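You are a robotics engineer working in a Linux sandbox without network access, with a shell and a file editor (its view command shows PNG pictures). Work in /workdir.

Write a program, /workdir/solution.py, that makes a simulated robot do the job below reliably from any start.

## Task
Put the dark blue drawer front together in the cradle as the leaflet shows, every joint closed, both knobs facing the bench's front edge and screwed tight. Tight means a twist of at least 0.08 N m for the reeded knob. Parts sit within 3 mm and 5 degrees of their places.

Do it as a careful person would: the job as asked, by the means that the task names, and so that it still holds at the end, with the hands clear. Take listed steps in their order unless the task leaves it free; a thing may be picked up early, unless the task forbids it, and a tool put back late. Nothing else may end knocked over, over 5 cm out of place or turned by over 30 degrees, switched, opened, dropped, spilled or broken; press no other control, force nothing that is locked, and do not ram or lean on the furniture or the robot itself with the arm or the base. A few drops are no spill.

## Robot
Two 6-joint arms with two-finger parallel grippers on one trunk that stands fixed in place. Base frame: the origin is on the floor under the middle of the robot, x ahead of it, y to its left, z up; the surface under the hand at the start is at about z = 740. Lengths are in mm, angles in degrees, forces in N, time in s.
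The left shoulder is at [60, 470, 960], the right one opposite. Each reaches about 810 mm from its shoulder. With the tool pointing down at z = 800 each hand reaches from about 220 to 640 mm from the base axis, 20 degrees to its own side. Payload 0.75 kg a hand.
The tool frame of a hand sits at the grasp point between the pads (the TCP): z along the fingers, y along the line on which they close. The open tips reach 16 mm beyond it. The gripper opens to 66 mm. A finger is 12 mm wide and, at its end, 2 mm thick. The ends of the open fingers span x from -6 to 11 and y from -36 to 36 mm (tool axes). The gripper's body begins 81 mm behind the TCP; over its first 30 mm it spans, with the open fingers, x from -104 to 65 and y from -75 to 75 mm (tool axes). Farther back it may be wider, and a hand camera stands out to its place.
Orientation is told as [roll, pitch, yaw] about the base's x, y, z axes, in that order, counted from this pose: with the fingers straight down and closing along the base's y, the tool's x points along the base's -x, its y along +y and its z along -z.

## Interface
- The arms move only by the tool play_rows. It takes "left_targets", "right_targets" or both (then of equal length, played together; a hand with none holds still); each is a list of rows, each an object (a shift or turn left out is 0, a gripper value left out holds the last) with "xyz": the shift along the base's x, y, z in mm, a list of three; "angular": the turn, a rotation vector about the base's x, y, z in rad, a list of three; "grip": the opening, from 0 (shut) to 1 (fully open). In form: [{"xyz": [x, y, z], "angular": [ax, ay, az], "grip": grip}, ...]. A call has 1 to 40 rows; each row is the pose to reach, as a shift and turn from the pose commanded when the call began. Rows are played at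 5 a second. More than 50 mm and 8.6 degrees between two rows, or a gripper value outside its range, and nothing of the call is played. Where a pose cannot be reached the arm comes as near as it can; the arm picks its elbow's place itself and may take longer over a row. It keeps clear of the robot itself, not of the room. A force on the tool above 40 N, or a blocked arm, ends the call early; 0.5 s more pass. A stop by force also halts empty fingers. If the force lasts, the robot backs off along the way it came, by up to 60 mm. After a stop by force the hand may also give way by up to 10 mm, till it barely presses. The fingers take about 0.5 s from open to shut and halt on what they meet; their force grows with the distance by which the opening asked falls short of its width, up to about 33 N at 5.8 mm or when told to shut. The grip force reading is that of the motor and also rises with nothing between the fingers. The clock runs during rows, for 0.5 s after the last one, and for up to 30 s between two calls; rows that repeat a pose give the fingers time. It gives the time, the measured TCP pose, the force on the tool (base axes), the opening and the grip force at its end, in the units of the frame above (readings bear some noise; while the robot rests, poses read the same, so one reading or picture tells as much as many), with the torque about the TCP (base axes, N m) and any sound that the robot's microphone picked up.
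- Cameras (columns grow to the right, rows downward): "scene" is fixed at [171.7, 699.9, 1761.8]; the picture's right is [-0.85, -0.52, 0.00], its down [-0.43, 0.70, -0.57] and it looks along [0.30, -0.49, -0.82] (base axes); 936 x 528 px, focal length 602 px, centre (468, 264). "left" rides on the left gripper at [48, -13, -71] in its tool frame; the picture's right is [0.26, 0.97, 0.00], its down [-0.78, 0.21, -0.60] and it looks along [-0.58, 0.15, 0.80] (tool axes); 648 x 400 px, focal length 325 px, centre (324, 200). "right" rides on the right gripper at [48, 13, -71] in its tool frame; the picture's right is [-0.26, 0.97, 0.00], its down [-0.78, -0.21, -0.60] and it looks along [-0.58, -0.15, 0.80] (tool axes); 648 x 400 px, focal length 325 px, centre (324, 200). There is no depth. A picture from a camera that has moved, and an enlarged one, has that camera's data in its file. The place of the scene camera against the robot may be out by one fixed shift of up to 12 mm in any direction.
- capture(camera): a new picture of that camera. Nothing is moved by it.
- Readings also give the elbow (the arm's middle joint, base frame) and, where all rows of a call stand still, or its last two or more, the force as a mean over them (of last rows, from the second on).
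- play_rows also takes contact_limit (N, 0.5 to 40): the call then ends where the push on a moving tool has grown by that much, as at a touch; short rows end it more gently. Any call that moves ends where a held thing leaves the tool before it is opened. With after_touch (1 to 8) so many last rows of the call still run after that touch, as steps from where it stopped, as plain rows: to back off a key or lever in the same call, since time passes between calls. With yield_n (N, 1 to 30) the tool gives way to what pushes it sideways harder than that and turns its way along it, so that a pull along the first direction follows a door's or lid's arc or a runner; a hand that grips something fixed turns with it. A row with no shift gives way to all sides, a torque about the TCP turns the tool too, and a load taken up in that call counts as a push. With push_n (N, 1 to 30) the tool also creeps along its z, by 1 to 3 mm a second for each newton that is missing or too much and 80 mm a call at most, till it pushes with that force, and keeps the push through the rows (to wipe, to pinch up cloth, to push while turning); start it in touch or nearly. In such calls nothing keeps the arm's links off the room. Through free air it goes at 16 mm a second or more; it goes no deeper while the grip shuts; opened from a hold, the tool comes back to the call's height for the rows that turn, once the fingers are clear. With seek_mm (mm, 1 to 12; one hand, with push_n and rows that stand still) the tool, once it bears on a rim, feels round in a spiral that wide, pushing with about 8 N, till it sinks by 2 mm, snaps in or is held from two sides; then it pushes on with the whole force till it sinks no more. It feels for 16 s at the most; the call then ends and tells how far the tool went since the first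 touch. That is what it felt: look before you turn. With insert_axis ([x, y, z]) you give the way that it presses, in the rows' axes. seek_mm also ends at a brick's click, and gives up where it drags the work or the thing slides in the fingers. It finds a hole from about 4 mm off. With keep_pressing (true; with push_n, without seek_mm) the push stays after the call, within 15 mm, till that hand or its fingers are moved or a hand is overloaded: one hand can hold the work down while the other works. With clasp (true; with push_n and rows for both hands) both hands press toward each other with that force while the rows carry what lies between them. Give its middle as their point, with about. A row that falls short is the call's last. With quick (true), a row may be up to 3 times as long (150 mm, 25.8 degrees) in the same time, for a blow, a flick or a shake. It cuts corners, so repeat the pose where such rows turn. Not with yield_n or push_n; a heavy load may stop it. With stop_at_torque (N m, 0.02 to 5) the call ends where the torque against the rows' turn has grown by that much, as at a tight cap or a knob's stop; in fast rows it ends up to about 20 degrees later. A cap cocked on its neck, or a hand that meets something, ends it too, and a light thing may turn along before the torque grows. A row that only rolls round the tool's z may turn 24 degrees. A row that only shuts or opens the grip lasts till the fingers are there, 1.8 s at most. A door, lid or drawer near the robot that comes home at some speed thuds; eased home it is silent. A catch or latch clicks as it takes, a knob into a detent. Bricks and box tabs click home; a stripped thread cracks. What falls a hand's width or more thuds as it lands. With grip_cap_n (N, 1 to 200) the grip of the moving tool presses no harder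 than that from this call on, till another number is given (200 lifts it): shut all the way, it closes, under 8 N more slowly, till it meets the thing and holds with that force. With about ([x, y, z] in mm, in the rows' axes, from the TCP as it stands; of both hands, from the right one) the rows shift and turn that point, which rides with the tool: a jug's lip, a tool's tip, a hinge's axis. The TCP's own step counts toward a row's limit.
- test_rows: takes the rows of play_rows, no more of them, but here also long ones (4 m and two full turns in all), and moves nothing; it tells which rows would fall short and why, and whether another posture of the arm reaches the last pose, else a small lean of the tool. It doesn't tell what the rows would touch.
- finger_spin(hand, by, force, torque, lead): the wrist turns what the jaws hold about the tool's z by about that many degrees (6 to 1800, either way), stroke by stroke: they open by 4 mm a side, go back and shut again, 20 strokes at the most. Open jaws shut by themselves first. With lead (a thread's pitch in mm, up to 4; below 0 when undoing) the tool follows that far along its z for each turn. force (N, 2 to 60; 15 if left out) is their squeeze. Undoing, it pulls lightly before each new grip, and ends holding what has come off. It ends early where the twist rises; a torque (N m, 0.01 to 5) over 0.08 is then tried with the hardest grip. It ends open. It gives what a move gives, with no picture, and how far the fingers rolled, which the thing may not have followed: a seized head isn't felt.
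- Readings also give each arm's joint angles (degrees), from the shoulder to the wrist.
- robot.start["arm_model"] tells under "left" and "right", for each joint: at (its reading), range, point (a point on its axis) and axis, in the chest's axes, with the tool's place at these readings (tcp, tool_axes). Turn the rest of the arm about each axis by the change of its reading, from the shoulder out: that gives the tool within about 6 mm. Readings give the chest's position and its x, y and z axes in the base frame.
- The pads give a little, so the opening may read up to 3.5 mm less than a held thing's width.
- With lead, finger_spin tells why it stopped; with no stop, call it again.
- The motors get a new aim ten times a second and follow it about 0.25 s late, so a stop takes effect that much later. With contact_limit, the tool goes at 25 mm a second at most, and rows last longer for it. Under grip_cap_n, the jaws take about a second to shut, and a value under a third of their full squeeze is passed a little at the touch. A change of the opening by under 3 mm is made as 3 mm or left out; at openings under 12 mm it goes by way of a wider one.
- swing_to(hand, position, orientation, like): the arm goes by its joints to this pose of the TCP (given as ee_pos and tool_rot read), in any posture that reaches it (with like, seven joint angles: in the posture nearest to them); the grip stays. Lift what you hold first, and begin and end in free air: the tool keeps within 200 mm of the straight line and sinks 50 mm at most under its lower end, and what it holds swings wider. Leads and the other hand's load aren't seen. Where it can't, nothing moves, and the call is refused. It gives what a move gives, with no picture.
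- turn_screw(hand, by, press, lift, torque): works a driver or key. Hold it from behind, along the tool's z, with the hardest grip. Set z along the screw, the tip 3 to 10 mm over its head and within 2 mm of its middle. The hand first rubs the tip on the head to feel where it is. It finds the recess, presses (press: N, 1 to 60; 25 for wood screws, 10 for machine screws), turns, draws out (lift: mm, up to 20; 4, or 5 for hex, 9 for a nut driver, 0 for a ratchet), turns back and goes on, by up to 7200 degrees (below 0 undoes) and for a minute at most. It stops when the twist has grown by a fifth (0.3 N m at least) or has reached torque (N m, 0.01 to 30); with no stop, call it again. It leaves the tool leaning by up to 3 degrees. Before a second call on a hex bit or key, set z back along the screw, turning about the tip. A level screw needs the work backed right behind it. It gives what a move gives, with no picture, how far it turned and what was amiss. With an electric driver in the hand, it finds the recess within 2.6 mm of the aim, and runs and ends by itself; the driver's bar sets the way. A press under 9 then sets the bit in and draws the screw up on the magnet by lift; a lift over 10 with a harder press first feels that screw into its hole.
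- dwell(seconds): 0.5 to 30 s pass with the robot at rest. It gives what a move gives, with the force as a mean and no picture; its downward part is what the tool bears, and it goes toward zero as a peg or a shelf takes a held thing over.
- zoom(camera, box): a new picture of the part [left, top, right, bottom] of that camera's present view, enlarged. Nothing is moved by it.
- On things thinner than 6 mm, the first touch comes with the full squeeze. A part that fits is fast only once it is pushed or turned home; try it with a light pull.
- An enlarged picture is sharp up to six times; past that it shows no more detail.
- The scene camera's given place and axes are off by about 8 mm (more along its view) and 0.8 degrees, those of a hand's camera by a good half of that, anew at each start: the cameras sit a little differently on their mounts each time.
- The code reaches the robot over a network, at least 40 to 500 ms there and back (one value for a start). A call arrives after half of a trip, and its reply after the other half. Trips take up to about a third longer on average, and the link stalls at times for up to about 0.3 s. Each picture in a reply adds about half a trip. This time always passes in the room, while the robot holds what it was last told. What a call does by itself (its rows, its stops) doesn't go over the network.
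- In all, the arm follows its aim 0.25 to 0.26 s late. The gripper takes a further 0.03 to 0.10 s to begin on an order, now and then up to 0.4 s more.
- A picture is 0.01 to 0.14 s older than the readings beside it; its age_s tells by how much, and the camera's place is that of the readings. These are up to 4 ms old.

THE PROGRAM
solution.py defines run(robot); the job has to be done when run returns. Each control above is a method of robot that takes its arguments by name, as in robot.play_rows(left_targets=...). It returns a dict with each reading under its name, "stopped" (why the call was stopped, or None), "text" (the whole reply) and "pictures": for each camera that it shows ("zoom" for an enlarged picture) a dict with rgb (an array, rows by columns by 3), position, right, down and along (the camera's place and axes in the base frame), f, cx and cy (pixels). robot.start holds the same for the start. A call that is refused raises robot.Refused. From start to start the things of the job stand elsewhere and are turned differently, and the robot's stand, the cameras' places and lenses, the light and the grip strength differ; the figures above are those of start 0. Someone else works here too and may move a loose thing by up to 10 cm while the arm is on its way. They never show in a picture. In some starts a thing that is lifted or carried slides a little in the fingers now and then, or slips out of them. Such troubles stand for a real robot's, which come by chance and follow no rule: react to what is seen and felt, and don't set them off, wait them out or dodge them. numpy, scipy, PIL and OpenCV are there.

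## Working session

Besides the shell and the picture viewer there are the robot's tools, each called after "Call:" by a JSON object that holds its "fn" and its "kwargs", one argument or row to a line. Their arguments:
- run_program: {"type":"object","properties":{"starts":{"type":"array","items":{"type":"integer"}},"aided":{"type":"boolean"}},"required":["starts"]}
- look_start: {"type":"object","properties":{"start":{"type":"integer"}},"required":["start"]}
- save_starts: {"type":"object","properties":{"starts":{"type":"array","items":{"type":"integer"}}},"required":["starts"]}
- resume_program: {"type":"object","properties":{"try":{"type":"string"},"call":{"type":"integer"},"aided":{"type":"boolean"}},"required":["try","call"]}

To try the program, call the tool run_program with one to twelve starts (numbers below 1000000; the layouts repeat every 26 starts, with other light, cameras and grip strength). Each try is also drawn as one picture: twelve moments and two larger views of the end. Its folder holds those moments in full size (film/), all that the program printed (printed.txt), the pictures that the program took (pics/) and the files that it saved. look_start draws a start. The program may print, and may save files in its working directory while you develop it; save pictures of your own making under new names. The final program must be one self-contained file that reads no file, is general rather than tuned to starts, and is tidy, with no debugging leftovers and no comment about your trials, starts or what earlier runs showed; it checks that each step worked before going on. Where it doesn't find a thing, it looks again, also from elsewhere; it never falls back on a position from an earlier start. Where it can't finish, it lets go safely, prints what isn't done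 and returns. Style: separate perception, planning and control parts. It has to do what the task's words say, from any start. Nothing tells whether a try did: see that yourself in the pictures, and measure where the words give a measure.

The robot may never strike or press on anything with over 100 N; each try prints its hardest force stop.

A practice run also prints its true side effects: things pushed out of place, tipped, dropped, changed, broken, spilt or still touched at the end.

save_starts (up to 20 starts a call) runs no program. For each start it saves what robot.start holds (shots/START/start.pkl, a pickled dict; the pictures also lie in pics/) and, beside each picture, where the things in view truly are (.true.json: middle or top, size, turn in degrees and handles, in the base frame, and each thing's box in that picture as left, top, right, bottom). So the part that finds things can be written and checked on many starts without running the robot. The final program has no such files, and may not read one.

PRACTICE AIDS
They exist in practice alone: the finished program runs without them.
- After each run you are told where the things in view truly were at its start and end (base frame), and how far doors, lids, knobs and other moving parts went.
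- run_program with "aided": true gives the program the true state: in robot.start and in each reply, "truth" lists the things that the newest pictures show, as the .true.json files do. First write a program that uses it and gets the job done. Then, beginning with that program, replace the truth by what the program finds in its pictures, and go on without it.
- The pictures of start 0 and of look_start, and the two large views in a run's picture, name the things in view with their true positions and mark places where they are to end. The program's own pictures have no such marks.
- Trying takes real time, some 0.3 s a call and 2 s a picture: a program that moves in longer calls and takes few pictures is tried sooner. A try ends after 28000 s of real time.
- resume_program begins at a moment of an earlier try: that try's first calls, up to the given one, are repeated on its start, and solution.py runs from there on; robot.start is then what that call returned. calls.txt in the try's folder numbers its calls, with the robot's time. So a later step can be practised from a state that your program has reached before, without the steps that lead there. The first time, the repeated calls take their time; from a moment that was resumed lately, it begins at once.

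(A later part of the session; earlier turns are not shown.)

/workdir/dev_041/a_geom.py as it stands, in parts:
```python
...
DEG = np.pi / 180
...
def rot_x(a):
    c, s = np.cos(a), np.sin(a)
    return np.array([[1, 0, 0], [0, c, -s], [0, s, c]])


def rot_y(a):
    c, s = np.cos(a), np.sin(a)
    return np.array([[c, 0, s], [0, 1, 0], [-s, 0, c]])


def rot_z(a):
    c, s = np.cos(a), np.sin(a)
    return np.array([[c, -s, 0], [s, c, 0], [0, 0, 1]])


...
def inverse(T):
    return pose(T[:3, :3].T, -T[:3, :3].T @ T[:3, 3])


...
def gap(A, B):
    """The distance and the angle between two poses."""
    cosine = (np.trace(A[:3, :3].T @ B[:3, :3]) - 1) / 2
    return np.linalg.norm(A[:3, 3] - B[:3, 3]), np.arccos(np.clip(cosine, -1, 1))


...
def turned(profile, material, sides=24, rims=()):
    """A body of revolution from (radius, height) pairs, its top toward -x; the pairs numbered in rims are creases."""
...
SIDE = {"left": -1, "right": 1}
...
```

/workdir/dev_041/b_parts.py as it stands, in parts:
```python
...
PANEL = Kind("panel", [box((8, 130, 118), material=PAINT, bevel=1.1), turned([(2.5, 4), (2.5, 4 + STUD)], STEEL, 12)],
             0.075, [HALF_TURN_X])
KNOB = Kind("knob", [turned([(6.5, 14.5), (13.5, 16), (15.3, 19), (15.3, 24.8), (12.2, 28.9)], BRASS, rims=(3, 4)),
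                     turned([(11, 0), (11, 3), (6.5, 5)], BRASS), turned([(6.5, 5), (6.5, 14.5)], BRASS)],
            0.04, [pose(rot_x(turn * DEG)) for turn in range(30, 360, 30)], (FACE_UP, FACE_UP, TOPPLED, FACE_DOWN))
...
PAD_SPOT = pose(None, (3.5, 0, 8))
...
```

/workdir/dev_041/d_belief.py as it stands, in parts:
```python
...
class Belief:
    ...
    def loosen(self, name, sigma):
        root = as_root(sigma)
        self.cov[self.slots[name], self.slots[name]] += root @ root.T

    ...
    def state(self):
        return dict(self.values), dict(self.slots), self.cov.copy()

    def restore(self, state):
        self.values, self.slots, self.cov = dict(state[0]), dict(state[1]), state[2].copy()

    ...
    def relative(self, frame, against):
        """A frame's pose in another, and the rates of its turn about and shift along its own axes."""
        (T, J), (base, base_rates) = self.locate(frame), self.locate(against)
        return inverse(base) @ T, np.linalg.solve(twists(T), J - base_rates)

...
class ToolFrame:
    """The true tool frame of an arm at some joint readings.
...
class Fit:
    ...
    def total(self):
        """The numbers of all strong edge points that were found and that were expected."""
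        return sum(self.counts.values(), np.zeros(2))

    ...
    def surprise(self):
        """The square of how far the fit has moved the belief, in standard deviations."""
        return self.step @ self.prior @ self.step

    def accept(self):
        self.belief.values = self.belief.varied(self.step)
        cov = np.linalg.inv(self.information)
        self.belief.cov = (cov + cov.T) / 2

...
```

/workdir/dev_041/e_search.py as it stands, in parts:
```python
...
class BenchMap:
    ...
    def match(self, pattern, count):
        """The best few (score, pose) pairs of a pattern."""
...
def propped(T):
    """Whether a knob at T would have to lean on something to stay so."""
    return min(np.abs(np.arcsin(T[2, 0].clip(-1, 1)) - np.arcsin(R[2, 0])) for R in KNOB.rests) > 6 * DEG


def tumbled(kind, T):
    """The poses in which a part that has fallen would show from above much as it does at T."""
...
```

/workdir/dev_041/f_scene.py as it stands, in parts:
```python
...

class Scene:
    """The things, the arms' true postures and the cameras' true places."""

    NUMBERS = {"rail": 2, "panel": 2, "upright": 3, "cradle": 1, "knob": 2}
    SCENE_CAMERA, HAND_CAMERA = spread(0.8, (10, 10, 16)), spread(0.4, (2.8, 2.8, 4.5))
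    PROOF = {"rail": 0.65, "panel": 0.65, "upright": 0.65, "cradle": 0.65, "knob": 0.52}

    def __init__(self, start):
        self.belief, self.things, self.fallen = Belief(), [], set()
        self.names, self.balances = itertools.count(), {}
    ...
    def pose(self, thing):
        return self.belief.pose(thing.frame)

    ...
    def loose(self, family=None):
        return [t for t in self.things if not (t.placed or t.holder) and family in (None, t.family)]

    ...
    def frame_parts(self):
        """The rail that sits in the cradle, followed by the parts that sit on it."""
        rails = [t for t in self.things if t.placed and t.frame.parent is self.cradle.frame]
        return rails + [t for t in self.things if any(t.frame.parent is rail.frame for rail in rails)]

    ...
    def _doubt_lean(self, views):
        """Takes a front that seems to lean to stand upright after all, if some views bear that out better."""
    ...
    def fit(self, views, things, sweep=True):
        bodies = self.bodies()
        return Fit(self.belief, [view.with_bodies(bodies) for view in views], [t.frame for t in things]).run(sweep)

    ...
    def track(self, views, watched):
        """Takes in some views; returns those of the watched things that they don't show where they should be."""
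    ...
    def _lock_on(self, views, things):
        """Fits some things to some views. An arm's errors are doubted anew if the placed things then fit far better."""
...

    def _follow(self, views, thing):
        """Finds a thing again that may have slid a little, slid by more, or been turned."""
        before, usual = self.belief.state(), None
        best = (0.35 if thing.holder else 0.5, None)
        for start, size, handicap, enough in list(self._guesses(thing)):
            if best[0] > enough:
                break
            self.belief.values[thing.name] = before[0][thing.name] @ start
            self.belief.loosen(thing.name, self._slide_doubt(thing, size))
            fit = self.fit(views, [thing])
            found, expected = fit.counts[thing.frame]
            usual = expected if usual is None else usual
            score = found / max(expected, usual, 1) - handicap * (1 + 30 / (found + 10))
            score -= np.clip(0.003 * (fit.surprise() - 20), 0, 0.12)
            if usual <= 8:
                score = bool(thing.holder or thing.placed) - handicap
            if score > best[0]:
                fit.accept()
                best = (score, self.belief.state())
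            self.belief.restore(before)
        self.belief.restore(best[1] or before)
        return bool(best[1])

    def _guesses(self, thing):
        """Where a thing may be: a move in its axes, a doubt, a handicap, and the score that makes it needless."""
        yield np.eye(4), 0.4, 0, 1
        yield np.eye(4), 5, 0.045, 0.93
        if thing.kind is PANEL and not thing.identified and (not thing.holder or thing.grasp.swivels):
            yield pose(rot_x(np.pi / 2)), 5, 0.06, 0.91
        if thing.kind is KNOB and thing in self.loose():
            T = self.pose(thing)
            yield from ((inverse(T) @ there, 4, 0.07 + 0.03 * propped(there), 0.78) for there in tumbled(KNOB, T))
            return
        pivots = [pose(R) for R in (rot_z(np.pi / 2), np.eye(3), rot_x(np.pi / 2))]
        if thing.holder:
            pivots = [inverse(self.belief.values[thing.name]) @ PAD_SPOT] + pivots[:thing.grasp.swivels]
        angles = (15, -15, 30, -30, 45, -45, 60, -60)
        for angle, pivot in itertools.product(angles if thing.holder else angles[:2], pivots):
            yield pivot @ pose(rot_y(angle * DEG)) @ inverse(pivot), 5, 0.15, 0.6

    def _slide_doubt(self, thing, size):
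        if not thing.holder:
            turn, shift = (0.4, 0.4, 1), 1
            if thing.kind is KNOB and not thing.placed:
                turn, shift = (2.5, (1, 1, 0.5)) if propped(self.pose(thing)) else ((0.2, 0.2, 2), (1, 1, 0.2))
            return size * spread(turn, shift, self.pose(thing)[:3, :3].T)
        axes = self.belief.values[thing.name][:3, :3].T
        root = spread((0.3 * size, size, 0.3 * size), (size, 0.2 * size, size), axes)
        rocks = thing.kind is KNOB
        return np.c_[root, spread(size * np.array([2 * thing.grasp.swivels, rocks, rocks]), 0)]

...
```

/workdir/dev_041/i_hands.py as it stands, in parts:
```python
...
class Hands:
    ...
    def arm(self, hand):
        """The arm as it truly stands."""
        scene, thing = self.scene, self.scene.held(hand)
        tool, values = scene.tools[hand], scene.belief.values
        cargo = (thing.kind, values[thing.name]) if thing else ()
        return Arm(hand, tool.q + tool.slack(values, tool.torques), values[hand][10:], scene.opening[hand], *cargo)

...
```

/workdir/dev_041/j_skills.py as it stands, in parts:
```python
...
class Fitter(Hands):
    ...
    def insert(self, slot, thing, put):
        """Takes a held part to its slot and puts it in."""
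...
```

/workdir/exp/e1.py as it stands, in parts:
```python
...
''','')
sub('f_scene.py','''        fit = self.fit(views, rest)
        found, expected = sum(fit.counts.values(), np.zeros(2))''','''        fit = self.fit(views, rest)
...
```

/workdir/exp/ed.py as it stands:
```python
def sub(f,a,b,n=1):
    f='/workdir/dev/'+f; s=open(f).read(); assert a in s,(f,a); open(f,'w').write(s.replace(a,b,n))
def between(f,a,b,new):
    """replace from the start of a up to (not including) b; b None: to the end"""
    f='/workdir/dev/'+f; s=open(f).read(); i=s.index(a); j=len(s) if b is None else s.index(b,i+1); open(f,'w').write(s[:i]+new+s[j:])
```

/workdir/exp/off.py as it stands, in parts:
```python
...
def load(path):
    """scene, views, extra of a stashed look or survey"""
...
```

```bash
cd /workdir; cat > exp/l14.py <<'E'
import sys,re; sys.path.insert(0,'/workdir/exp')
from off import *
cases=[]
for f in sorted(glob.glob('runs/0[34][0-9]_start*/log.txt')):
    if f[5:8] not in sys.argv[1:]: continue
    for l in open(f):
        m=re.match(r'\[(\d+) \d+\]\s+look (\w+ \d+) d\S+ (.*)',l)
        if m:
            fr=[(int(a),int(b)) for a,b in re.findall(r'(\d+)/(\d+)',m[3])]
            if len(fr)>2 and max(a/max(b,1) for a,b in fr[-2:])<0.85: cases.append(f[:-7]+'look%04d.pkl'%int(m[1]))
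print(len(cases))
def count(S,V,t):
    st=S.belief.state(); S.belief.cov*=1e-4
    f=S.fit(V,S.things,False); S.belief.restore(st)
    return (*f.counts[t.frame],*(f.total()-f.counts[t.frame]))
for f in cases:
    try: S,V,W=load(f)
    except Exception as e: continue
    t=W[0]
    if not t.holder or len(V)<2: continue
    S._doubt_lean(V); rest=[x for x in S.things if x not in W]; a=S._lock_on(V,rest)
    if a.total()[0]>=0.5*a.total()[1]: a.accept()
    st=S.belief.state(); o=[]; R=[]
    ref=S.frame_parts()[-1] if S.frame_parts() else S.cradle
    for size,hs,al in ((0.4,[],0),(5,[],0),(0.4,[t.holder],0),(0.4,[t.holder],1),(0.4,list(SIDE),1)):
        S.belief.loosen(t.name,S._slide_doubt(t,size))
        for h in hs: S.belief.loosen(h,0.7*ToolFrame.ERRORS)
        b=S.fit(V,S.things if al else [t]); s=b.surprise(); b.accept(); o.append((*count(S,V,t),s)); R.append(S.belief.relative(t.frame,ref.frame)[0][:3,3]); S.belief.restore(st)
    tot=[x[0]+x[2] for x in o]
    print(f[5:-4],t.name,' | '.join('%d/%d %d/%d s%d'%x for x in o),'  ',' '.join('%+d'%(x-max(tot[:2])) for x in tot[2:]),' d',' '.join('%.1f'%np.linalg.norm(r-R[0]) for r in R[1:]),flush=True)
E
(timeout 500 python3 exp/l14.py 041 > /tmp/o1.txt 2>&1 &) ; timeout 500 python3 exp/l14.py 042 > /tmp/o2.txt 2>&1; sleep 5; cat /tmp/o1.txt /tmp/o2.txt | cut -c1-230
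```

```text
85
041_start306/look0425 rail 207 96/116 70/72 s6 | 97/116 67/68 s1 | 96/118 48/70 s11 | 96/116 76/80 s3 | 98/117 70/73 s2    -22 +6 +2  d 0.4 0.4 0.4 0.3
041_start307/look0037 rail 20 96/96 202/217 s1 | 96/96 203/218 s0 | 94/95 124/215 s0 | 96/96 203/218 s2 | 96/96 201/216 s2    -81 +0 -2  d 0.1 1.3 0.1 0.2
041_start307/look0173 upright 34 90/106 305/327 s2 | 90/106 306/328 s1 | 89/93 245/329 s0 | 90/106 308/328 s9 | 90/107 299/329 s3    -62 +2 -7  d 0.1 0.9 0.3 0.4
041_start307/look0406 knob 49 84/105 147/174 s5 | 88/106 147/174 s5 | 97/103 107/177 s2 | 98/103 151/175 s8 | 100/103 168/174 s6    -31 +14 +33  d 0.5 2.0 0.7 0.6
041_start308/look0082 upright 63 97/114 225/258 s10 | 93/113 226/258 s8 | 96/113 164/258 s1 | 95/113 228/259 s6 | 95/113 231/259 s6    -62 +1 +4  d 0.1 0.6 0.8 0.8
041_start308/look0254 panel 87 107/129 116/122 s14 | 97/130 117/124 s9 | 128/133 107/125 s1 | 128/133 122/125 s4 | 128/133 123/125 s3    +12 +27 +28  d 0.4 4.2 4.3 4.3
041_start308/look0259 panel 87 103/133 122/129 s1 | 103/134 122/129 s2 | 124/134 119/133 s1 | 124/134 128/136 s5 | 114/136 117/132 s6    +18 +27 +6  d 0.1 3.7 3.8 6.7
041_start308/look0262 panel 87 101/126 117/134 s1 | 102/126 117/134 s0 | 116/127 101/134 s1 | 113/127 123/132 s2 | 111/128 116/131 s4    -2 +17 +8  d 0.0 4.6 3.3 2.2
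041_start308/look0324 panel 18 23/41 129/154 s21 | 30/42 128/149 s2 | 34/35 87/144 s27 | 22/41 131/153 s25 | 25/42 141/153 s27    -37 -5 +8  d 4.8 9.1 1.5 1.5
041_start308/look0360 rail 53 98/137 135/158 s8 | 88/146 135/147 s2 | 115/145 105/133 s17 | 114/143 124/131 s4 | 112/143 125/131 s4    -13 +5 +4  d 0.5 0.9 0.1 0.4
041_start309/look0178 upright 164 65/79 229/239 s3 | 64/78 226/237 s1 | 68/78 205/239 s1 | 66/79 227/239 s6 | 68/79 229/240 s0    -21 -1 +3  d 0.1 0.6 0.1 0.3
041_start309/look0336 panel 46 7/10 24/25 s2 | 10/12 24/25 s1 | 7/10 23/25 s2 | 8/11 23/26 s5 | 7/10 23/24 s4    -4 -3 -4  d 3.5 1.1 2.8 0.3
041_start309/look0391 rail 29 80/90 59/76 s19 | 82/98 46/62 s3 | 80/84 28/76 s10 | 93/99 48/62 s18 | 92/99 54/62 s17    -31 +2 +7  d 1.2 1.4 0.6 0.9
041_start309/look0402 rail 29 76/101 74/80 s9 | 80/102 61/65 s0 | 94/103 45/65 s7 | 76/102 73/78 s6 | 80/102 61/64 s10    -11 -1 -9  d 1.2 3.0 0.5 2.7
041_start310/look0247 panel 46 26/32 120/124 s17 | 29/35 119/123 s1 | 28/30 93/116 s22 | 26/32 119/124 s14 | 25/33 118/125 s9    -27 -3 -5  d 2.8 6.2 0.3 0.4
041_start311/look0123 upright 37 49/60 221/236 s5 | 49/60 221/236 s0 | 51/70 162/230 s4 | 49/60 220/235 s7 | 49/60 220/235 s7    -57 -1 -1  d 0.3 2.9 0.2 0.2
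041_start311/look0127 upright 37 53/64 205/234 s2 | 53/63 206/234 s0 | 56/78 143/224 s2 | 51/63 206/235 s11 | 54/64 215/234 s4    -60 -2 +10  d 0.1 2.4 0.7 0.6
041_start311/look0131 upright 37 54/65 207/240 s19 | 54/71 207/240 s0 | 55/72 135/227 s12 | 55/66 211/240 s21 | 54/66 215/238 s18    -71 +5 +8  d 0.2 4.7 0.2 0.4
041_start311/look0134 upright 37 54/68 211/238 s15 | 56/69 208/235 s0 | 59/71 163/227 s6 | 57/69 214/239 s16 | 58/70 215/238 s9    -43 +6 +8  d 0.6 1.2 0.3 0.3
041_start313/look0089 upright 32 92/118 255/265 s15 | 96/120 249/258 s6 | 103/126 229/263 s7 | 105/123 256/265 s13 | 105/123 256/266 s11    -15 +14 +14  d 2.7 1.7 1.8 1.8
041_start313/look0110 upright 32 85/103 246/269 s1 | 85/103 246/269 s0 | 84/103 167/263 s2 | 85/104 248/270 s7 | 84/103 257/270 s2    -80 +2 +10  d 0.0 3.1 0.3 0.3
041_start313/look0113 upright 32 84/102 244/256 s2 | 85/102 244/256 s1 | 85/102 184/255 s0 | 83/101 243/256 s1 | 85/103 243/257 s1    -60 -3 -1  d 0.0 2.0 0.3 0.4
041_start313/look0116 upright 32 84/102 245/266 s1 | 85/102 244/266 s0 | 83/100 161/257 s1 | 81/101 246/267 s6 | 81/101 255/265 s1    -85 -2 +7  d 0.0 3.0 0.1 0.2
041_start313/look0409 knob 39 72/94 90/95 s4 | 73/93 89/95 s4 | 89/95 70/93 s2 | 86/95 89/93 s4 | 86/95 92/93 s2    -3 +13 +16  d 0.8 0.9 0.8 0.4
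041_start315/look0237 panel 17 15/20 134/152 s17 | 16/20 134/152 s2 | 16/22 123/155 s2 | 16/24 132/155 s3 | 16/22 141/150 s6    -11 -2 +7  d 5.0 3.9 2.4 0.7
041_start319/look0115 upright 43 79/98 129/149 s1 | 77/98 129/149 s1 | 75/97 124/149 s1 | 78/99 129/149 s3 | 78/99 128/149 s3    -9 -1 -2  d 0.0 0.6 0.2 0.9
041_start321/look0079 upright 43 93/123 209/233 s9 | 98/123 209/233 s8 | 99/125 149/235 s2 | 101/126 210/232 s9 | 99/124 210/232 s6    -59 +4 +2  d 0.1 3.5 0.6 0.7
041_start321/look0082 upright 43 92/124 204/223 s8 | 91/126 205/224 s7 | 100/124 149/234 s4 | 94/126 209/224 s8 | 95/125 207/227 s6    -47 +7 +6  d 0.3 4.5 0.5 0.9
041_start321/look0085 upright 43 95/116 204/240 s4 | 94/115 204/240 s3 | 95/115 134/242 s1 | 96/115 208/239 s6 | 96/115 214/240 s4    -70 +5 +11  d 0.1 4.5 0.8 1.0
041_start321/look0088 upright 43 89/109 198/243 s3 | 88/109 198/243 s2 | 87/110 145/246 s1 | 91/110 203/242 s7 | 90/110 219/242 s3    -55 +7 +22  d 0.0 2.4 0.5 1.1
041_start331/look0286 panel 21 12/18 41/48 s31 | 17/20 40/46 s1 | 10/15 5/47 s26 | 13/14 42/47 s38 | 12/14 47/47 s37    -42 -2 +2  d 3.0 2.7 1.9 1.9
041_start331/look0308 panel 54 5/56 36/36 s17 | 9/58 34/34 s3 | 10/53 34/37 s3 | 10/54 34/37 s4 | 3/59 35/35 s1    +1 +1 -5  d 8.9 10.6 9.8 2.1
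117
042_start342/look0210 panel 114 91/122 56/63 s6 | 79/122 56/63 s2 | 104/119 56/63 s4 | 104/119 57/63 s4 | 105/119 58/63 s4    +13 +14 +16  d 1.8 7.6 7.6 7.7
042_start342/look0223 panel 114 100/118 52/77 s12 | 99/119 52/78 s5 | 102/119 50/76 s0 | 98/118 59/77 s8 | 101/117 64/78 s0    +0 +5 +13  d 0.1 4.9 1.4 0.6
042_start344/look0325 panel 55 8/20 104/109 s13 | 14/19 104/109 s2 | 11/24 49/109 s14 | 8/21 102/108 s23 | 7/21 103/110 s23    -58 -8 -8  d 0.9 5.0 0.2 0.1
042_start348/look0230 panel 10 81/113 76/84 s18 | 81/114 76/84 s7 | 90/92 75/83 s3 | 91/93 75/83 s4 | 57/96 74/82 s2    +8 +9 -26  d 0.6 10.4 10.0 3.9
042_start348/look0234 panel 10 77/113 78/85 s7 | 77/113 78/85 s5 | 88/92 78/85 s4 | 87/92 78/84 s8 | 81/114 79/85 s2    +11 +10 +5  d 0.1 11.8 12.2 0.1
042_start348/look0237 panel 10 72/111 78/85 s2 | 72/111 78/85 s2 | 88/92 78/85 s5 | 75/95 78/85 s8 | 64/96 78/87 s3    +16 +3 -8  d 0.0 12.9 12.5 0.4
042_start348/look0240 panel 10 56/94 82/90 s3 | 54/95 82/90 s5 | 92/96 79/87 s4 | 91/95 79/88 s7 | 60/92 80/89 s4    +33 +32 +2  d 0.5 11.1 11.3 3.4
042_start348/look0249 panel 10 69/129 153/156 s10 | 86/130 154/157 s4 | 92/123 153/157 s4 | 91/124 153/157 s5 | 91/129 153/157 s14    +5 +4 +4  d 3.6 4.5 5.2 5.1
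042_start348/look0253 panel 10 64/128 153/156 s3 | 83/129 153/156 s1 | 84/128 153/156 s6 | 85/128 153/156 s11 | 77/131 153/156 s8    +1 +2 -6  d 3.2 2.0 1.9 5.2
042_start348/look0258 panel 10 80/126 156/160 s1 | 82/127 156/160 s0 | 85/123 156/160 s1 | 85/125 156/160 s3 | 80/127 156/159 s1    +3 +3 -2  d 0.3 3.3 3.5 2.4
042_start348/look0261 panel 10 77/122 154/159 s1 | 77/123 154/159 s0 | 79/121 154/159 s0 | 77/120 154/159 s3 | 77/119 156/161 s3    +2 +0 +2  d 0.3 2.4 2.5 2.7
042_start348/look0264 panel 10 66/115 161/166 s0 | 81/118 153/164 s32 | 79/107 162/172 s15 | 79/107 162/172 s17 | 79/107 162/172 s17    +7 +7 +7  d 4.9 13.5 13.2 13.4
042_start348/look0271 panel 10 92/114 149/153 s1 | 91/114 149/153 s0 | 95/111 153/157 s0 | 95/111 153/157 s1 | 95/110 152/156 s1    +7 +7 +6  d 0.1 3.7 3.5 3.1
042_start348/look0275 panel 10 7/136 90/128 s0 | 83/119 91/131 s6 | 17/122 85/119 s4 | 22/125 98/128 s8 | 23/127 110/129 s6    -72 -54 -41  d 1.6 9.7 4.7 4.5
042_start348/look0280 panel 10 88/112 97/105 s45 | 87/113 97/105 s8 | 86/110 96/104 s26 | 86/109 96/104 s27 | 87/111 96/104 s26    -3 -3 -2  d 0.4 0.9 1.1 1.3
042_start348/look0284 panel 10 98/118 127/129 s13 | 96/118 127/129 s2 | 98/117 127/129 s7 | 98/117 126/129 s8 | 98/117 126/129 s8    +0 -1 -1  d 0.5 0.5 0.6 0.7
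042_start348/look0287 panel 10 93/117 124/126 s14 | 94/118 124/126 s8 | 93/117 125/127 s6 | 93/117 125/127 s6 | 93/117 125/127 s6    +0 +0 +0  d 0.2 1.4 1.2 1.3
042_start348/look0291 panel 10 95/120 122/132 s13 | 93/121 122/132 s0 | 96/116 129/132 s12 | 96/116 129/132 s12 | 96/116 129/132 s13    +8 +8 +8  d 0.6 3.7 3.6 3.6
042_start348/look0294 panel 10 96/124 121/131 s20 | 96/124 121/131 s3 | 95/119 130/133 s16 | 95/119 130/133 s16 | 95/120 129/132 s16    +8 +8 +7  d 0.4 2.9 2.9 2.5
042_start348/look0300 panel 10 96/120 136/138 s5 | 94/120 136/138 s0 | 96/116 137/139 s5 | 96/116 137/139 s6 | 96/116 137/139 s6    +1 +1 +1  d 0.4 3.2 3.2 2.9
042_start348/look0303 panel 10 9/134 116/121 s1 | 62/114 111/119 s6 | 12/129 110/113 s4 | 13/132 115/122 s5 | 7/133 115/120 s3    -51 -45 -51  d 4.7 5.5 4.4 1.1
042_start348/look0305 panel 10 90/113 109/117 s4 | 92/113 106/114 s1 | 90/112 111/119 s2 | 91/113 112/120 s4 | 91/113 111/119 s4    +2 +4 +3  d 0.6 2.9 0.5 0.5
042_start348/look0314 panel 10 46/92 88/112 s26 | 74/98 88/111 s1 | 46/95 93/123 s7 | 46/95 93/122 s10 | 49/92 88/118 s20    -23 -23 -25  d 1.4 11.8 12.0 11.1
042_start348/look0317 panel 10 73/100 72/113 s26 | 72/99 72/114 s1 | 69/103 74/90 s25 | 69/102 78/104 s28 | 72/104 76/111 s22    -2 +2 +3  d 0.2 13.7 13.9 0.8
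042_start348/look0320 panel 10 71/102 74/88 s27 | 73/122 48/57 s45 | 71/102 82/98 s21 | 71/102 81/97 s23 | 69/102 82/96 s23    +8 +7 +6  d 10.8 14.1 13.8 13.2
042_start348/look0324 panel 10 65/101 71/89 s18 | 73/109 52/60 s32 | 67/104 79/99 s19 | 67/104 81/99 s19 | 65/103 81/101 s23    +10 +12 +10  d 10.7 8.7 8.6 9.0
042_start348/look0330 panel 10 42/101 71/87 s13 | 71/108 49/59 s29 | 61/102 79/97 s34 | 55/103 83/98 s28 | 61/104 82/96 s36    +20 +18 +23  d 10.2 12.8 13.2 13.0
042_start348/look0333 panel 10 61/98 69/86 s14 | 65/100 63/77 s5 | 61/101 71/85 s20 | 61/97 72/87 s18 | 62/97 68/85 s16    +2 +3 +0  d 3.3 3.6 3.7 0.5
042_start348/look0336 panel 10 63/98 71/86 s2 | 62/96 71/86 s0 | 63/95 73/88 s1 | 63/96 71/86 s3 | 64/96 70/86 s3    +2 +0 +0  d 0.9 1.1 0.2 0.4
042_start348/look0345 panel 10 27/40 109/187 s31 | 29/40 110/187 s0 | 27/43 109/185 s5 | 29/38 108/185 s20 | 30/40 104/189 s13    -3 -2 -5  d 3.3 8.0 2.0 2.0
042_start348/look0546 knob 37 79/94 168/179 s3 | 79/95 168/179 s2 | 86/91 122/180 s3 | 82/92 169/180 s6 | 82/93 172/179 s4    -39 +4 +7  d 0.1 0.3 0.1 0.1
042_start352/look0128 upright 32 83/102 179/188 s4 | 87/101 180/189 s2 | 90/109 119/188 s4 | 88/102 181/190 s3 | 88/102 180/189 s3    -58 +2 +1  d 0.1 0.8 0.4 0.4
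042_start352/look0133 upright 32 78/105 181/196 s1 | 92/108 177/191 s0 | 82/108 122/189 s1 | 80/107 182/195 s5 | 77/106 183/195 s2    -65 -7 -9  d 0.4 1.1 0.4 0.3
042_start352/look0157 upright 32 35/80 177/216 s3 | 65/80 179/216 s1 | 68/85 128/211 s24 | 62/73 182/216 s58 | 63/75 198/218 s49    -48 +0 +17  d 2.0 5.3 2.3 2.1
042_start353/look0092 upright 28 79/101 187/200 s9 | 74/102 189/200 s5 | 82/101 185/201 s1 | 80/101 191/202 s3 | 81/102 197/202 s5    +1 +5 +12  d 0.2 0.4 0.5 0.5
042_start353/look0095 upright 28 78/97 196/238 s2 | 79/97 195/238 s2 | 74/94 191/238 s1 | 77/95 196/237 s6 | 80/97 224/237 s8    -9 -1 +30  d 0.1 0.4 0.2 0.6
042_start353/look0100 upright 28 54/97 205/216 s35 | 75/95 207/218 s5 | 71/103 93/214 s16 | 56/97 205/216 s37 | 61/98 202/214 s39    -118 -21 -19  d 0.1 7.1 0.2 0.3
042_start353/look0104 upright 28 36/79 200/251 s7 | 47/77 200/251 s4 | 48/82 97/246 s14 | 40/78 206/255 s13 | 43/79 237/253 s30    -102 -1 +33  d 0.4 9.6 0.9 2.0
042_start353/look0127 upright 22 81/107 162/189 s8 | 81/108 162/188 s8 | 89/105 122/190 s2 | 80/107 165/188 s6 | 90/107 164/189 s1    -32 +2 +11  d 0.1 1.6 0.3 0.3
042_start353/look0130 upright 22 91/113 153/162 s4 | 91/113 154/162 s3 | 88/113 124/163 s1 | 90/113 153/160 s3 | 89/113 153/161 s2    -33 -2 -3  d 0.0 1.0 0.2 0.1
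042_start353/look0136 upright 22 82/105 236/252 s2 | 81/106 235/251 s1 | 85/105 209/253 s4 | 84/106 240/257 s4 | 83/106 240/257 s2    -24 +6 +5  d 0.1 0.4 0.6 0.7
042_start353/look0142 upright 22 79/107 172/199 s3 | 80/103 172/199 s3 | 80/104 68/201 s3 | 79/107 183/202 s15 | 79/107 188/202 s4    -104 +10 +15  d 0.8 0.5 0.4 0.5
042_start353/look0150 upright 22 85/109 175/207 s6 | 86/110 175/207 s4 | 91/111 91/206 s2 | 88/110 177/204 s6 | 88/109 193/205 s2    -79 +4 +20  d 0.0 0.8 0.1 0.3
042_start353/look0154 upright 22 92/110 176/205 s2 | 91/110 175/205 s1 | 96/112 97/203 s2 | 93/110 177/204 s4 | 95/109 190/204 s3    -75 +2 +17  d 0.1 0.4 0.1 0.4
042_start353/look0171 upright 22 64/76 226/241 s7 | 64/76 226/241 s0 | 65/78 180/249 s5 | 64/76 225/240 s8 | 64/76 224/240 s8    -45 -1 -2  d 0.1 1.3 0.1 0.1
042_start353/look0259 panel 15 59/76 51/54 s2 | 59/69 46/49 s0 | 62/75 39/52 s9 | 59/76 52/54 s3 | 57/76 53/55 s3    -9 +1 +0  d 0.4 6.2 0.6 0.8
042_start353/look0364 rail 45 92/110 56/73 s16 | 87/108 57/72 s1 | 94/116 59/74 s2 | 91/111 55/77 s3 | 88/111 50/75 s3    +5 -2 -10  d 1.7 0.3 0.1 2.4
042_start353/look0368 rail 45 82/110 56/71 s3 | 89/111 53/67 s1 | 93/108 63/74 s1 | 83/109 59/71 s1 | 82/108 58/70 s2    +14 +0 -2  d 0.2 1.6 0.3 0.5
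042_start353/look0372 rail 45 66/104 53/63 s15 | 65/97 62/73 s3 | 80/106 46/71 s15 | 95/108 55/64 s18 | 81/98 50/68 s21    -1 +23 +4  d 2.2 5.6 2.0 3.0
042_start354/look0044 rail 12 95/124 218/258 s2 | 94/121 217/257 s1 | 90/92 200/258 s1 | 95/123 219/257 s2 | 94/123 217/257 s4    -23 +1 -2  d 3.3 3.0 0.2 1.9
042_start354/look0048 rail 12 104/140 203/272 s9 | 103/140 202/272 s2 | 108/140 145/276 s3 | 106/139 204/274 s13 | 105/139 211/274 s11    -54 +3 +9  d 1.8 4.0 2.5 2.2
042_start354/look0118 upright 32 68/81 185/208 s5 | 67/81 185/208 s3 | 70/83 80/208 s3 | 70/82 182/208 s4 | 68/82 180/206 s2    -103 -1 -5  d 0.0 3.4 0.6 1.0
042_start354/look0124 upright 32 48/112 163/179 s3 | 89/112 161/178 s7 | 91/110 83/181 s5 | 96/110 163/181 s22 | 96/110 153/176 s25    -76 +9 -1  d 3.5 3.3 5.3 1.9
042_start354/look0146 upright 32 81/100 171/185 s9 | 82/99 169/183 s8 | 84/101 95/187 s6 | 82/100 170/184 s7 | 84/100 172/185 s4    -73 +0 +4  d 0.4 2.2 0.3 0.2
042_start354/look0265 panel 52 42/69 32/34 s1 | 43/70 32/34 s0 | 46/69 32/39 s11 | 50/73 34/38 s20 | 53/69 34/35 s3    +3 +9 +12  d 0.2 11.2 11.1 2.1
042_start354/look0274 panel 52 43/49 40/42 s19 | 43/68 40/42 s3 | 44/49 40/42 s1 | 44/50 40/42 s3 | 44/49 40/42 s2    +1 +1 +1  d 1.5 0.1 3.3 1.0
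042_start354/look0373 rail 16 92/118 81/105 s3 | 93/118 81/105 s0 | 98/121 77/101 s3 | 98/120 76/100 s6 | 97/122 76/100 s4    +1 +0 -1  d 0.2 0.3 0.2 1.1
042_start354/look0376 rail 16 86/113 57/87 s1 | 85/112 58/88 s0 | 94/109 46/90 s2 | 91/111 57/84 s8 | 90/111 57/83 s5    -3 +5 +4  d 0.1 0.2 0.2 0.3
042_start354/look0379 rail 16 79/96 51/99 s1 | 74/85 47/95 s0 | 83/96 51/98 s2 | 82/97 53/99 s9 | 81/96 61/89 s9    +4 +5 +12  d 0.1 0.1 0.6 2.7
042_start355/look0231 panel 27 18/60 34/34 s17 | 40/53 34/34 s13 | 23/62 34/34 s2 | 21/62 34/34 s1 | 20/61 34/34 s2    -17 -19 -20  d 7.5 3.3 3.1 2.5
042_start355/look0381 knob 18 73/96 110/123 s9 | 73/96 110/123 s5 | 88/93 76/122 s5 | 86/96 115/123 s11 | 88/96 120/123 s8    -19 +18 +25  d 0.1 1.7 0.3 0.2
042_start356/look0068 upright 18 91/110 212/220 s2 | 92/110 213/221 s2 | 94/112 175/220 s1 | 93/112 214/221 s1 | 94/112 214/220 s2    -36 +2 +3  d 0.1 0.7 0.6 0.5
042_start356/look0071 upright 18 73/97 203/220 s1 | 76/97 203/220 s1 | 75/95 183/219 s1 | 72/97 210/221 s15 | 73/96 216/222 s3    -21 +3 +10  d 0.2 1.3 0.3 0.6
042_start356/look0074 upright 18 61/89 231/240 s4 | 60/89 231/240 s1 | 68/88 209/240 s2 | 68/90 231/238 s2 | 68/90 232/238 s3    -15 +7 +8  d 0.1 0.9 0.9 0.9
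042_start356/look0077 upright 18 69/84 230/238 s6 | 69/84 230/238 s4 | 68/88 154/241 s1 | 71/85 228/236 s12 | 71/86 226/238 s3    -77 +0 -2  d 0.0 4.0 0.2 0.9
042_start356/look0118 upright 12 83/112 246/261 s31 | 83/104 247/261 s5 | 88/102 147/260 s2 | 79/105 250/261 s37 | 82/110 249/262 s26    -95 -1 +1  d 0.9 2.2 0.4 0.3
```

```bash
cd /workdir; python3 - <<'E'
import sys; sys.path.insert(0,'/workdir/exp'); from ed import *
between('f_scene.py','    def _follow(self, views, thing):','    def _slide_doubt(self, thing, size):','''    def _follow(self, views, thing):
        """Finds a thing again that may have slid a little, slid by more, or been turned."""
        before, usual = self.belief.state(), None
        best = (0.35 if thing.holder else 0.5, None)
        for guess in list(self._guesses(thing, len(views))):
            if best[0] > guess.enough:
                break
            self.belief.values[thing.name] = before[0][thing.name] @ guess.move
            self.belief.loosen(thing.name, self._slide_doubt(thing, guess.slide))
            if guess.arm:
                self.belief.loosen(thing.holder, guess.arm * ToolFrame.ERRORS)
            fit = self.fit(views, self.things if guess.arm else [thing])
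            found, expected = fit.counts[thing.frame]
            usual = expected if usual is None else usual
            score = found / max(expected, usual, 1) - guess.handicap * (1 + 30 / (found + 10))
            score -= np.clip(0.003 * (fit.surprise() - 20), 0, 0.12)
            if usual <= 8:
                score = bool(thing.holder or thing.placed) - guess.handicap
            if score > best[0]:
                fit.accept()
                best = (score, self.belief.state())
            self.belief.restore(before)
        self.belief.restore(best[1] or before)
        return bool(best[1])

    def _guesses(self, thing, cameras):
        """Where a thing may be that so many cameras see, the likeliest place first."""
        yield Guess(np.eye(4), 0.4, 0, 1)
        yield Guess(np.eye(4), 5, 0.045, 0.93)
        if thing.holder and cameras > 1:
            yield Guess(np.eye(4), 0.4, 0.05, 0.91, arm=0.7)
        if thing.kind is PANEL and not thing.identified and (not thing.holder or thing.grasp.swivels):
            yield Guess(pose(rot_x(np.pi / 2)), 5, 0.13 if thing.holder else 0.06, 0.91)
        if thing.kind is KNOB and thing in self.loose():
            T = self.pose(thing)
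            yield from (Guess(inverse(T) @ there, 4, 0.07 + 0.03 * propped(there), 0.78) for there in tumbled(KNOB, T))
            return
        pivots = [pose(R) for R in (rot_z(np.pi / 2), np.eye(3), rot_x(np.pi / 2))]
        if thing.holder:
            pivots = [inverse(self.belief.values[thing.name]) @ PAD_SPOT] + pivots[:thing.grasp.swivels]
        angles = (15, -15, 30, -30, 45, -45, 60, -60)
        for angle, pivot in itertools.product(angles if thing.holder else angles[:2], pivots):
            yield Guess(pivot @ pose(rot_y(angle * DEG)) @ inverse(pivot), 5, 0.15, 0.6)

''')
sub('f_scene.py','''class Scene:
''','''class Guess:
    """A move that a thing may have made, in its own axes, with the doubts of its place and of its holder's arm.

    Its score bears a handicap, and it is needless once another guess scores enough.
    """

    def __init__(self, move, slide, handicap, enough, arm=0.0):
        self.move, self.slide, self.handicap, self.enough, self.arm = move, slide, handicap, enough, arm


class Scene:
''')
E
cat exp/ed.py; diff dev/f_scene.py dev_041/f_scene.py | head -120
cat > exp/l15.py <<'E'
import sys,re; sys.path.insert(0,'/workdir/exp')
from off import *
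for f in sys.argv[1:]:
    S,V,W=load(f); t=W[0]; T0=S.belief.values[t.name]; SUP.clear(); S.track(V,W)
    print(f[5:-4],t.name,t.holder,'d%.1f/%.1f'%(gap(T0,S.belief.values[t.name])[0],gap(T0,S.belief.values[t.name])[1]/DEG),' '.join(SUP),flush=True)
E
F="runs/035_start199/look0333.pkl runs/040_start297/look0070.pkl runs/042_start348/look0230.pkl runs/042_start348/look0240.pkl runs/042_start354/look0265.pkl runs/042_start354/look0268.pkl runs/040_start297/look0226.pkl runs/042_start342/look0210.pkl runs/041_start308/look0254.pkl"
DEV=dev_041 python3 exp/l15.py $F; echo; python3 exp/l15.py $F
```

```text
def sub(f,a,b,n=1):
    f='/workdir/dev/'+f; s=open(f).read(); assert a in s,(f,a); open(f,'w').write(s.replace(a,b,n))
def between(f,a,b,new):
    """replace from the start of a up to (not including) b; b None: to the end"""
    f='/workdir/dev/'+f; s=open(f).read(); i=s.index(a); j=len(s) if b is None else s.index(b,i+1); open(f,'w').write(s[:i]+new+s[j:])
17,26d16
< class Guess:
<     """A move that a thing may have made, in its own axes, with the doubts of its place and of its holder's arm.
< 
<     Its score bears a handicap, and it is needless once another guess scores enough.
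<     """
< 
<     def __init__(self, move, slide, handicap, enough, arm=0.0):
<         self.move, self.slide, self.handicap, self.enough, self.arm = move, slide, handicap, enough, arm
< 
< 
282,283c272,273
<         for guess in list(self._guesses(thing, len(views))):
<             if best[0] > guess.enough:
---
>         for start, size, handicap, enough in list(self._guesses(thing)):
>             if best[0] > enough:
285,289c275,277
<             self.belief.values[thing.name] = before[0][thing.name] @ guess.move
<             self.belief.loosen(thing.name, self._slide_doubt(thing, guess.slide))
<             if guess.arm:
<                 self.belief.loosen(thing.holder, guess.arm * ToolFrame.ERRORS)
<             fit = self.fit(views, self.things if guess.arm else [thing])
---
>             self.belief.values[thing.name] = before[0][thing.name] @ start
>             self.belief.loosen(thing.name, self._slide_doubt(thing, size))
>             fit = self.fit(views, [thing])
292c280
<             score = found / max(expected, usual, 1) - guess.handicap * (1 + 30 / (found + 10))
---
>             score = found / max(expected, usual, 1) - handicap * (1 + 30 / (found + 10))
295c283
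<                 score = bool(thing.holder or thing.placed) - guess.handicap
---
>                 score = bool(thing.holder or thing.placed) - handicap
303,308c291,294
<     def _guesses(self, thing, cameras):
<         """Where a thing may be that so many cameras see, the likeliest place first."""
<         yield Guess(np.eye(4), 0.4, 0, 1)
<         yield Guess(np.eye(4), 5, 0.045, 0.93)
<         if thing.holder and cameras > 1:
<             yield Guess(np.eye(4), 0.4, 0.05, 0.91, arm=0.7)
---
>     def _guesses(self, thing):
>         """Where a thing may be: a move in its axes, a doubt, a handicap, and the score that makes it needless."""
>         yield np.eye(4), 0.4, 0, 1
>         yield np.eye(4), 5, 0.045, 0.93
310c296
<             yield Guess(pose(rot_x(np.pi / 2)), 5, 0.13 if thing.holder else 0.06, 0.91)
---
>             yield pose(rot_x(np.pi / 2)), 5, 0.06, 0.91
313c299
<             yield from (Guess(inverse(T) @ there, 4, 0.07 + 0.03 * propped(there), 0.78) for there in tumbled(KNOB, T))
---
>             yield from ((inverse(T) @ there, 4, 0.07 + 0.03 * propped(there), 0.78) for there in tumbled(KNOB, T))
320c306
<             yield Guess(pivot @ pose(rot_y(angle * DEG)) @ inverse(pivot), 5, 0.15, 0.6)
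---
>             yield pivot @ pose(rot_y(angle * DEG)) @ inverse(pivot), 5, 0.15, 0.6
035_start199/look0333 panel 16 None d0.0/0.0 17/25 3/94 38/78 5/78 51/72 31/118 1/73 38/68 10/78 18/87
040_start297/look0070 panel 48 left d12.7/83.6 55/62 5/66 47/64 56/73
042_start348/look0230 panel 10 right d1.1/1.7 75/83 82/113 80/112 78/113
042_start348/look0240 panel 10 right d13.5/90.0 82/90 67/109 55/96 76/95
042_start354/look0265 panel 52 right d7.8/91.5 34/36 42/71 41/70 60/74
042_start354/look0268 panel 52 right d7.8/87.2 6/7 46/55 51/58 56/56
040_start297/look0226 panel 48 None d17.0/92.1 11/14 11/60 32/61 56/58
042_start342/look0210 panel 114 right d0.4/0.4 56/65 91/122 78/124 55/121
041_start308/look0254 panel 87 left d0.1/0.4 117/123 106/129 91/130 58/123

035_start199/look0333 panel 16 None d0.0/0.0 17/25 3/94 38/78 5/78 51/72 31/118 1/73 38/68 10/78 18/87
040_start297/look0070 panel 48 left d5.0/4.7 55/62 5/66 47/64 56/73
042_start348/look0230 panel 10 right d0.2/0.3 75/83 82/113 80/112 166/176 78/113
042_start348/look0240 panel 10 right d0.2/0.2 82/90 67/109 55/96 169/182 76/95
042_start354/look0265 panel 52 right d0.1/0.8 34/36 42/71 41/70 107/109
042_start354/look0268 panel 52 right d7.5/4.7 6/7 46/55 51/58 56/56
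040_start297/look0226 panel 48 None d17.0/92.1 11/14 11/60 32/61 56/58
042_start342/look0210 panel 114 right d0.1/0.1 56/65 91/122 78/124 160/181 55/121
041_start308/look0254 panel 87 left d0.1/0.2 117/123 106/129 91/130 248/256 58/123
```

```bash
cd /workdir; sed -i 's/5, 0.13 if thing.holder else 0.06, 0.91/5, 0.1 if thing.holder else 0.06, 0.91/' dev/f_scene.py
cat > exp/l16.py <<'E'
import sys,re; sys.path.insert(0,'/workdir/exp')
from off import *
cases=[]
for f in sorted(glob.glob('runs/0[34][0-9]_start*/log.txt')):
    if f[5:8] not in sys.argv[1:]: continue
    for l in open(f):
        m=re.match(r'\[(\d+) \d+\]\s+look (\w+ \d+) d\S+ (.*)',l)
        if m:
            fr=[(int(a),int(b)) for a,b in re.findall(r'(\d+)/(\d+)',m[3])]
            if len(fr)>2 and max(a/max(b,1) for a,b in fr[-2:])<0.92: cases.append(f[:-7]+'look%04d.pkl'%int(m[1]))
print(len(cases))
G0=Scene._guesses
def count(S,V,t):
    st=S.belief.state(); S.belief.cov*=1e-4
    f=S.fit(V,S.things,False); S.belief.restore(st)
    return (*f.counts[t.frame],*(f.total()-f.counts[t.frame]))
n=0
for f in cases:
    try: S,V,W=load(f)
    except Exception as e: continue
    t=W[0]
    if not t.holder or len(V)<2: continue
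    n+=1
    S._doubt_lean(V); rest=[x for x in S.things if x not in W]; a=S._lock_on(V,rest)
    if a.total()[0]>=0.5*a.total()[1]: a.accept()
    st=S.belief.state(); o=[]; R=[]
    ref=S.frame_parts()[-1] if S.frame_parts() else S.cradle
    for c in (1,2):
        Scene._guesses=lambda self,thing,k: G0(self,thing,c)
        S._follow(V,t); o.append(count(S,V,t)); R.append(S.belief.relative(t.frame,ref.frame)[0]); S.belief.restore(st)
    d=gap(*R)
    if d[0]>1e-6: print(f[5:-4],t.name,' | '.join('%d/%d %d/%d'%x for x in o),'d %.1f/%.1f'%(d[0],d[1]/DEG),(R[1]-R[0])[:3,3],flush=True)
print(n)
E
(timeout 550 python3 exp/l16.py 041 040 > /tmp/o1.txt 2>&1 &) ; timeout 550 python3 exp/l16.py 042 039 > /tmp/o2.txt 2>&1; sleep 20; cat /tmp/o1.txt /tmp/o2.txt | cut -c1-200
```

```text
764
040_start288/look0273 panel 55 91/111 50/68 | 100/109 50/68 d 4.1/0.7 [ 1.09 -3.97 -0.3 ]
040_start290/look0457 knob 48 63/80 128/134 | 71/81 128/133 d 0.5/0.6 [-0.27 -0.02 -0.36]
040_start290/look0638 knob 55 73/100 140/165 | 95/100 147/165 d 0.8/0.4 [ 0.21 -0.05  0.73]
040_start290/look0641 knob 55 86/100 155/162 | 94/100 157/162 d 0.2/0.2 [0.05 0.14 0.18]
040_start293/look0474 knob 42 84/105 113/123 | 93/103 113/124 d 0.8/0.2 [-0.12 -0.75  0.2 ]
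040_start297/look0360 rail 43 83/99 77/117 | 90/100 74/111 d 1.4/0.2 [ 0.93  1.03 -0.23]
040_start305/look0120 upright 27 79/94 119/124 | 90/96 118/122 d 1.8/0.2 [-0.97 -1.08 -1.14]
041_start307/look0406 knob 49 84/105 147/174 | 98/103 151/175 d 0.7/0.5 [-0.08 -0.16  0.68]
041_start308/look0254 panel 87 107/129 116/122 | 128/133 122/125 d 4.3/0.3 [-0.12  0.13 -4.31]
041_start308/look0259 panel 87 103/133 122/129 | 124/134 128/136 d 3.8/0.5 [-0.27 -0.38 -3.77]
041_start308/look0262 panel 87 101/126 117/134 | 113/127 123/132 d 3.3/0.4 [-0.06 -0.06 -3.29]
041_start308/look0360 rail 53 98/137 135/158 | 114/143 124/131 d 0.1/0.8 [ 0.13 -0.06 -0.01]
041_start308/look0628 knob 51 73/86 219/223 | 87/88 219/224 d 0.3/0.8 [-0.12 -0.27 -0.01]
041_start309/look0391 rail 29 80/90 59/76 | 93/99 48/62 d 0.6/0.5 [-0.45 -0.38 -0.28]
041_start313/look0409 knob 39 72/94 90/95 | 86/95 89/93 d 0.8/0.8 [ 0.29 -0.5   0.62]
041_start315/look0529 knob 22 74/90 185/192 | 81/90 180/187 d 0.5/0.7 [-0.24  0.22  0.33]
041_start319/look0137 upright 43 125/143 188/214 | 133/141 191/216 d 1.6/0.2 [ 0.52 -0.18  1.45]
041_start319/look0145 upright 43 118/142 187/212 | 132/141 189/215 d 1.5/0.1 [ 0.35 -0.    1.42]
041_start321/look0334 rail 12 110/126 76/82 | 124/126 78/82 d 1.1/0.9 [-0.29  0.94 -0.42]
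301
802
039_start235/look0238 panel 15 68/78 115/122 | 77/78 116/122 d 0.3/0.3 [-0.17  0.2   0.04]
039_start235/look0432 knob 43 101/119 121/132 | 112/118 123/133 d 0.7/0.5 [ 0.12  0.41 -0.62]
039_start259/look0406 knob 33 87/102 115/123 | 94/101 116/123 d 0.4/0.6 [ 0.09 -0.38  0.17]
039_start263/look0221 panel 10 96/112 139/163 | 107/110 149/163 d 1.2/0.8 [-0.68 -1.02  0.11]
039_start263/look0224 panel 10 92/104 147/162 | 100/104 153/165 d 1.0/0.7 [-0.55 -0.78 -0.15]
039_start277/look0336 rail 59 83/93 40/46 | 91/93 41/46 d 1.5/0.4 [ 0.81 -1.3  -0.02]
039_start277/look0408 knob 43 58/68 214/266 | 67/70 218/261 d 1.3/0.3 [-0.17 -1.24  0.44]
042_start342/look0210 panel 114 91/122 56/63 | 104/119 57/63 d 7.6/1.1 [ 2.31 -5.79  4.3 ]
042_start342/look0213 panel 114 110/122 48/75 | 114/121 55/73 d 3.0/0.4 [ 0.99 -2.86 -0.19]
042_start348/look0230 panel 10 81/113 76/84 | 91/93 75/83 d 10.0/3.5 [ 5.74 -7.77  2.47]
042_start348/look0234 panel 10 77/113 78/85 | 87/92 78/84 d 12.2/1.7 [ 8.04 -8.12  4.29]
042_start348/look0240 panel 10 56/94 82/90 | 91/95 79/88 d 11.3/1.8 [ 7.69 -6.94  4.52]
042_start348/look0249 panel 10 86/130 154/157 | 91/124 153/157 d 6.0/5.8 [-0.74 -3.74 -4.59]
042_start348/look0253 panel 10 83/129 153/156 | 85/128 153/156 d 2.4/1.3 [ 0.52 -1.39  1.88]
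042_start348/look0264 panel 10 81/118 153/164 | 79/107 162/172 d 9.0/1.9 [-3.91  6.96 -4.13]
042_start348/look0497 rail 43 112/129 85/99 | 128/129 83/97 d 0.8/0.3 [ 0.17  0.31 -0.72]
042_start351/look0223 panel 45 122/150 98/109 | 147/149 99/109 d 1.6/0.4 [-0.47  1.2  -0.89]
042_start352/look0668 knob 69 86/96 231/242 | 92/95 232/242 d 0.4/0.5 [-0.34  0.12  0.09]
042_start353/look0372 rail 45 66/104 53/63 | 95/108 55/64 d 2.0/1.6 [ 0.63  1.73 -0.72]
042_start354/look0124 upright 32 89/112 161/178 | 96/110 163/181 d 2.3/0.7 [-1.2   1.99  0.01]
042_start354/look0265 panel 52 60/71 32/34 | 50/73 34/38 d 8.2/92.9 [-7.64 -2.43 -1.67]
042_start355/look0234 panel 27 71/80 16/16 | 47/61 15/15 d 7.0/1.5 [-6.99  0.5   0.42]
042_start355/look0381 knob 18 73/96 110/123 | 86/96 115/123 d 0.3/0.9 [ 0.14 -0.21  0.09]
319
```

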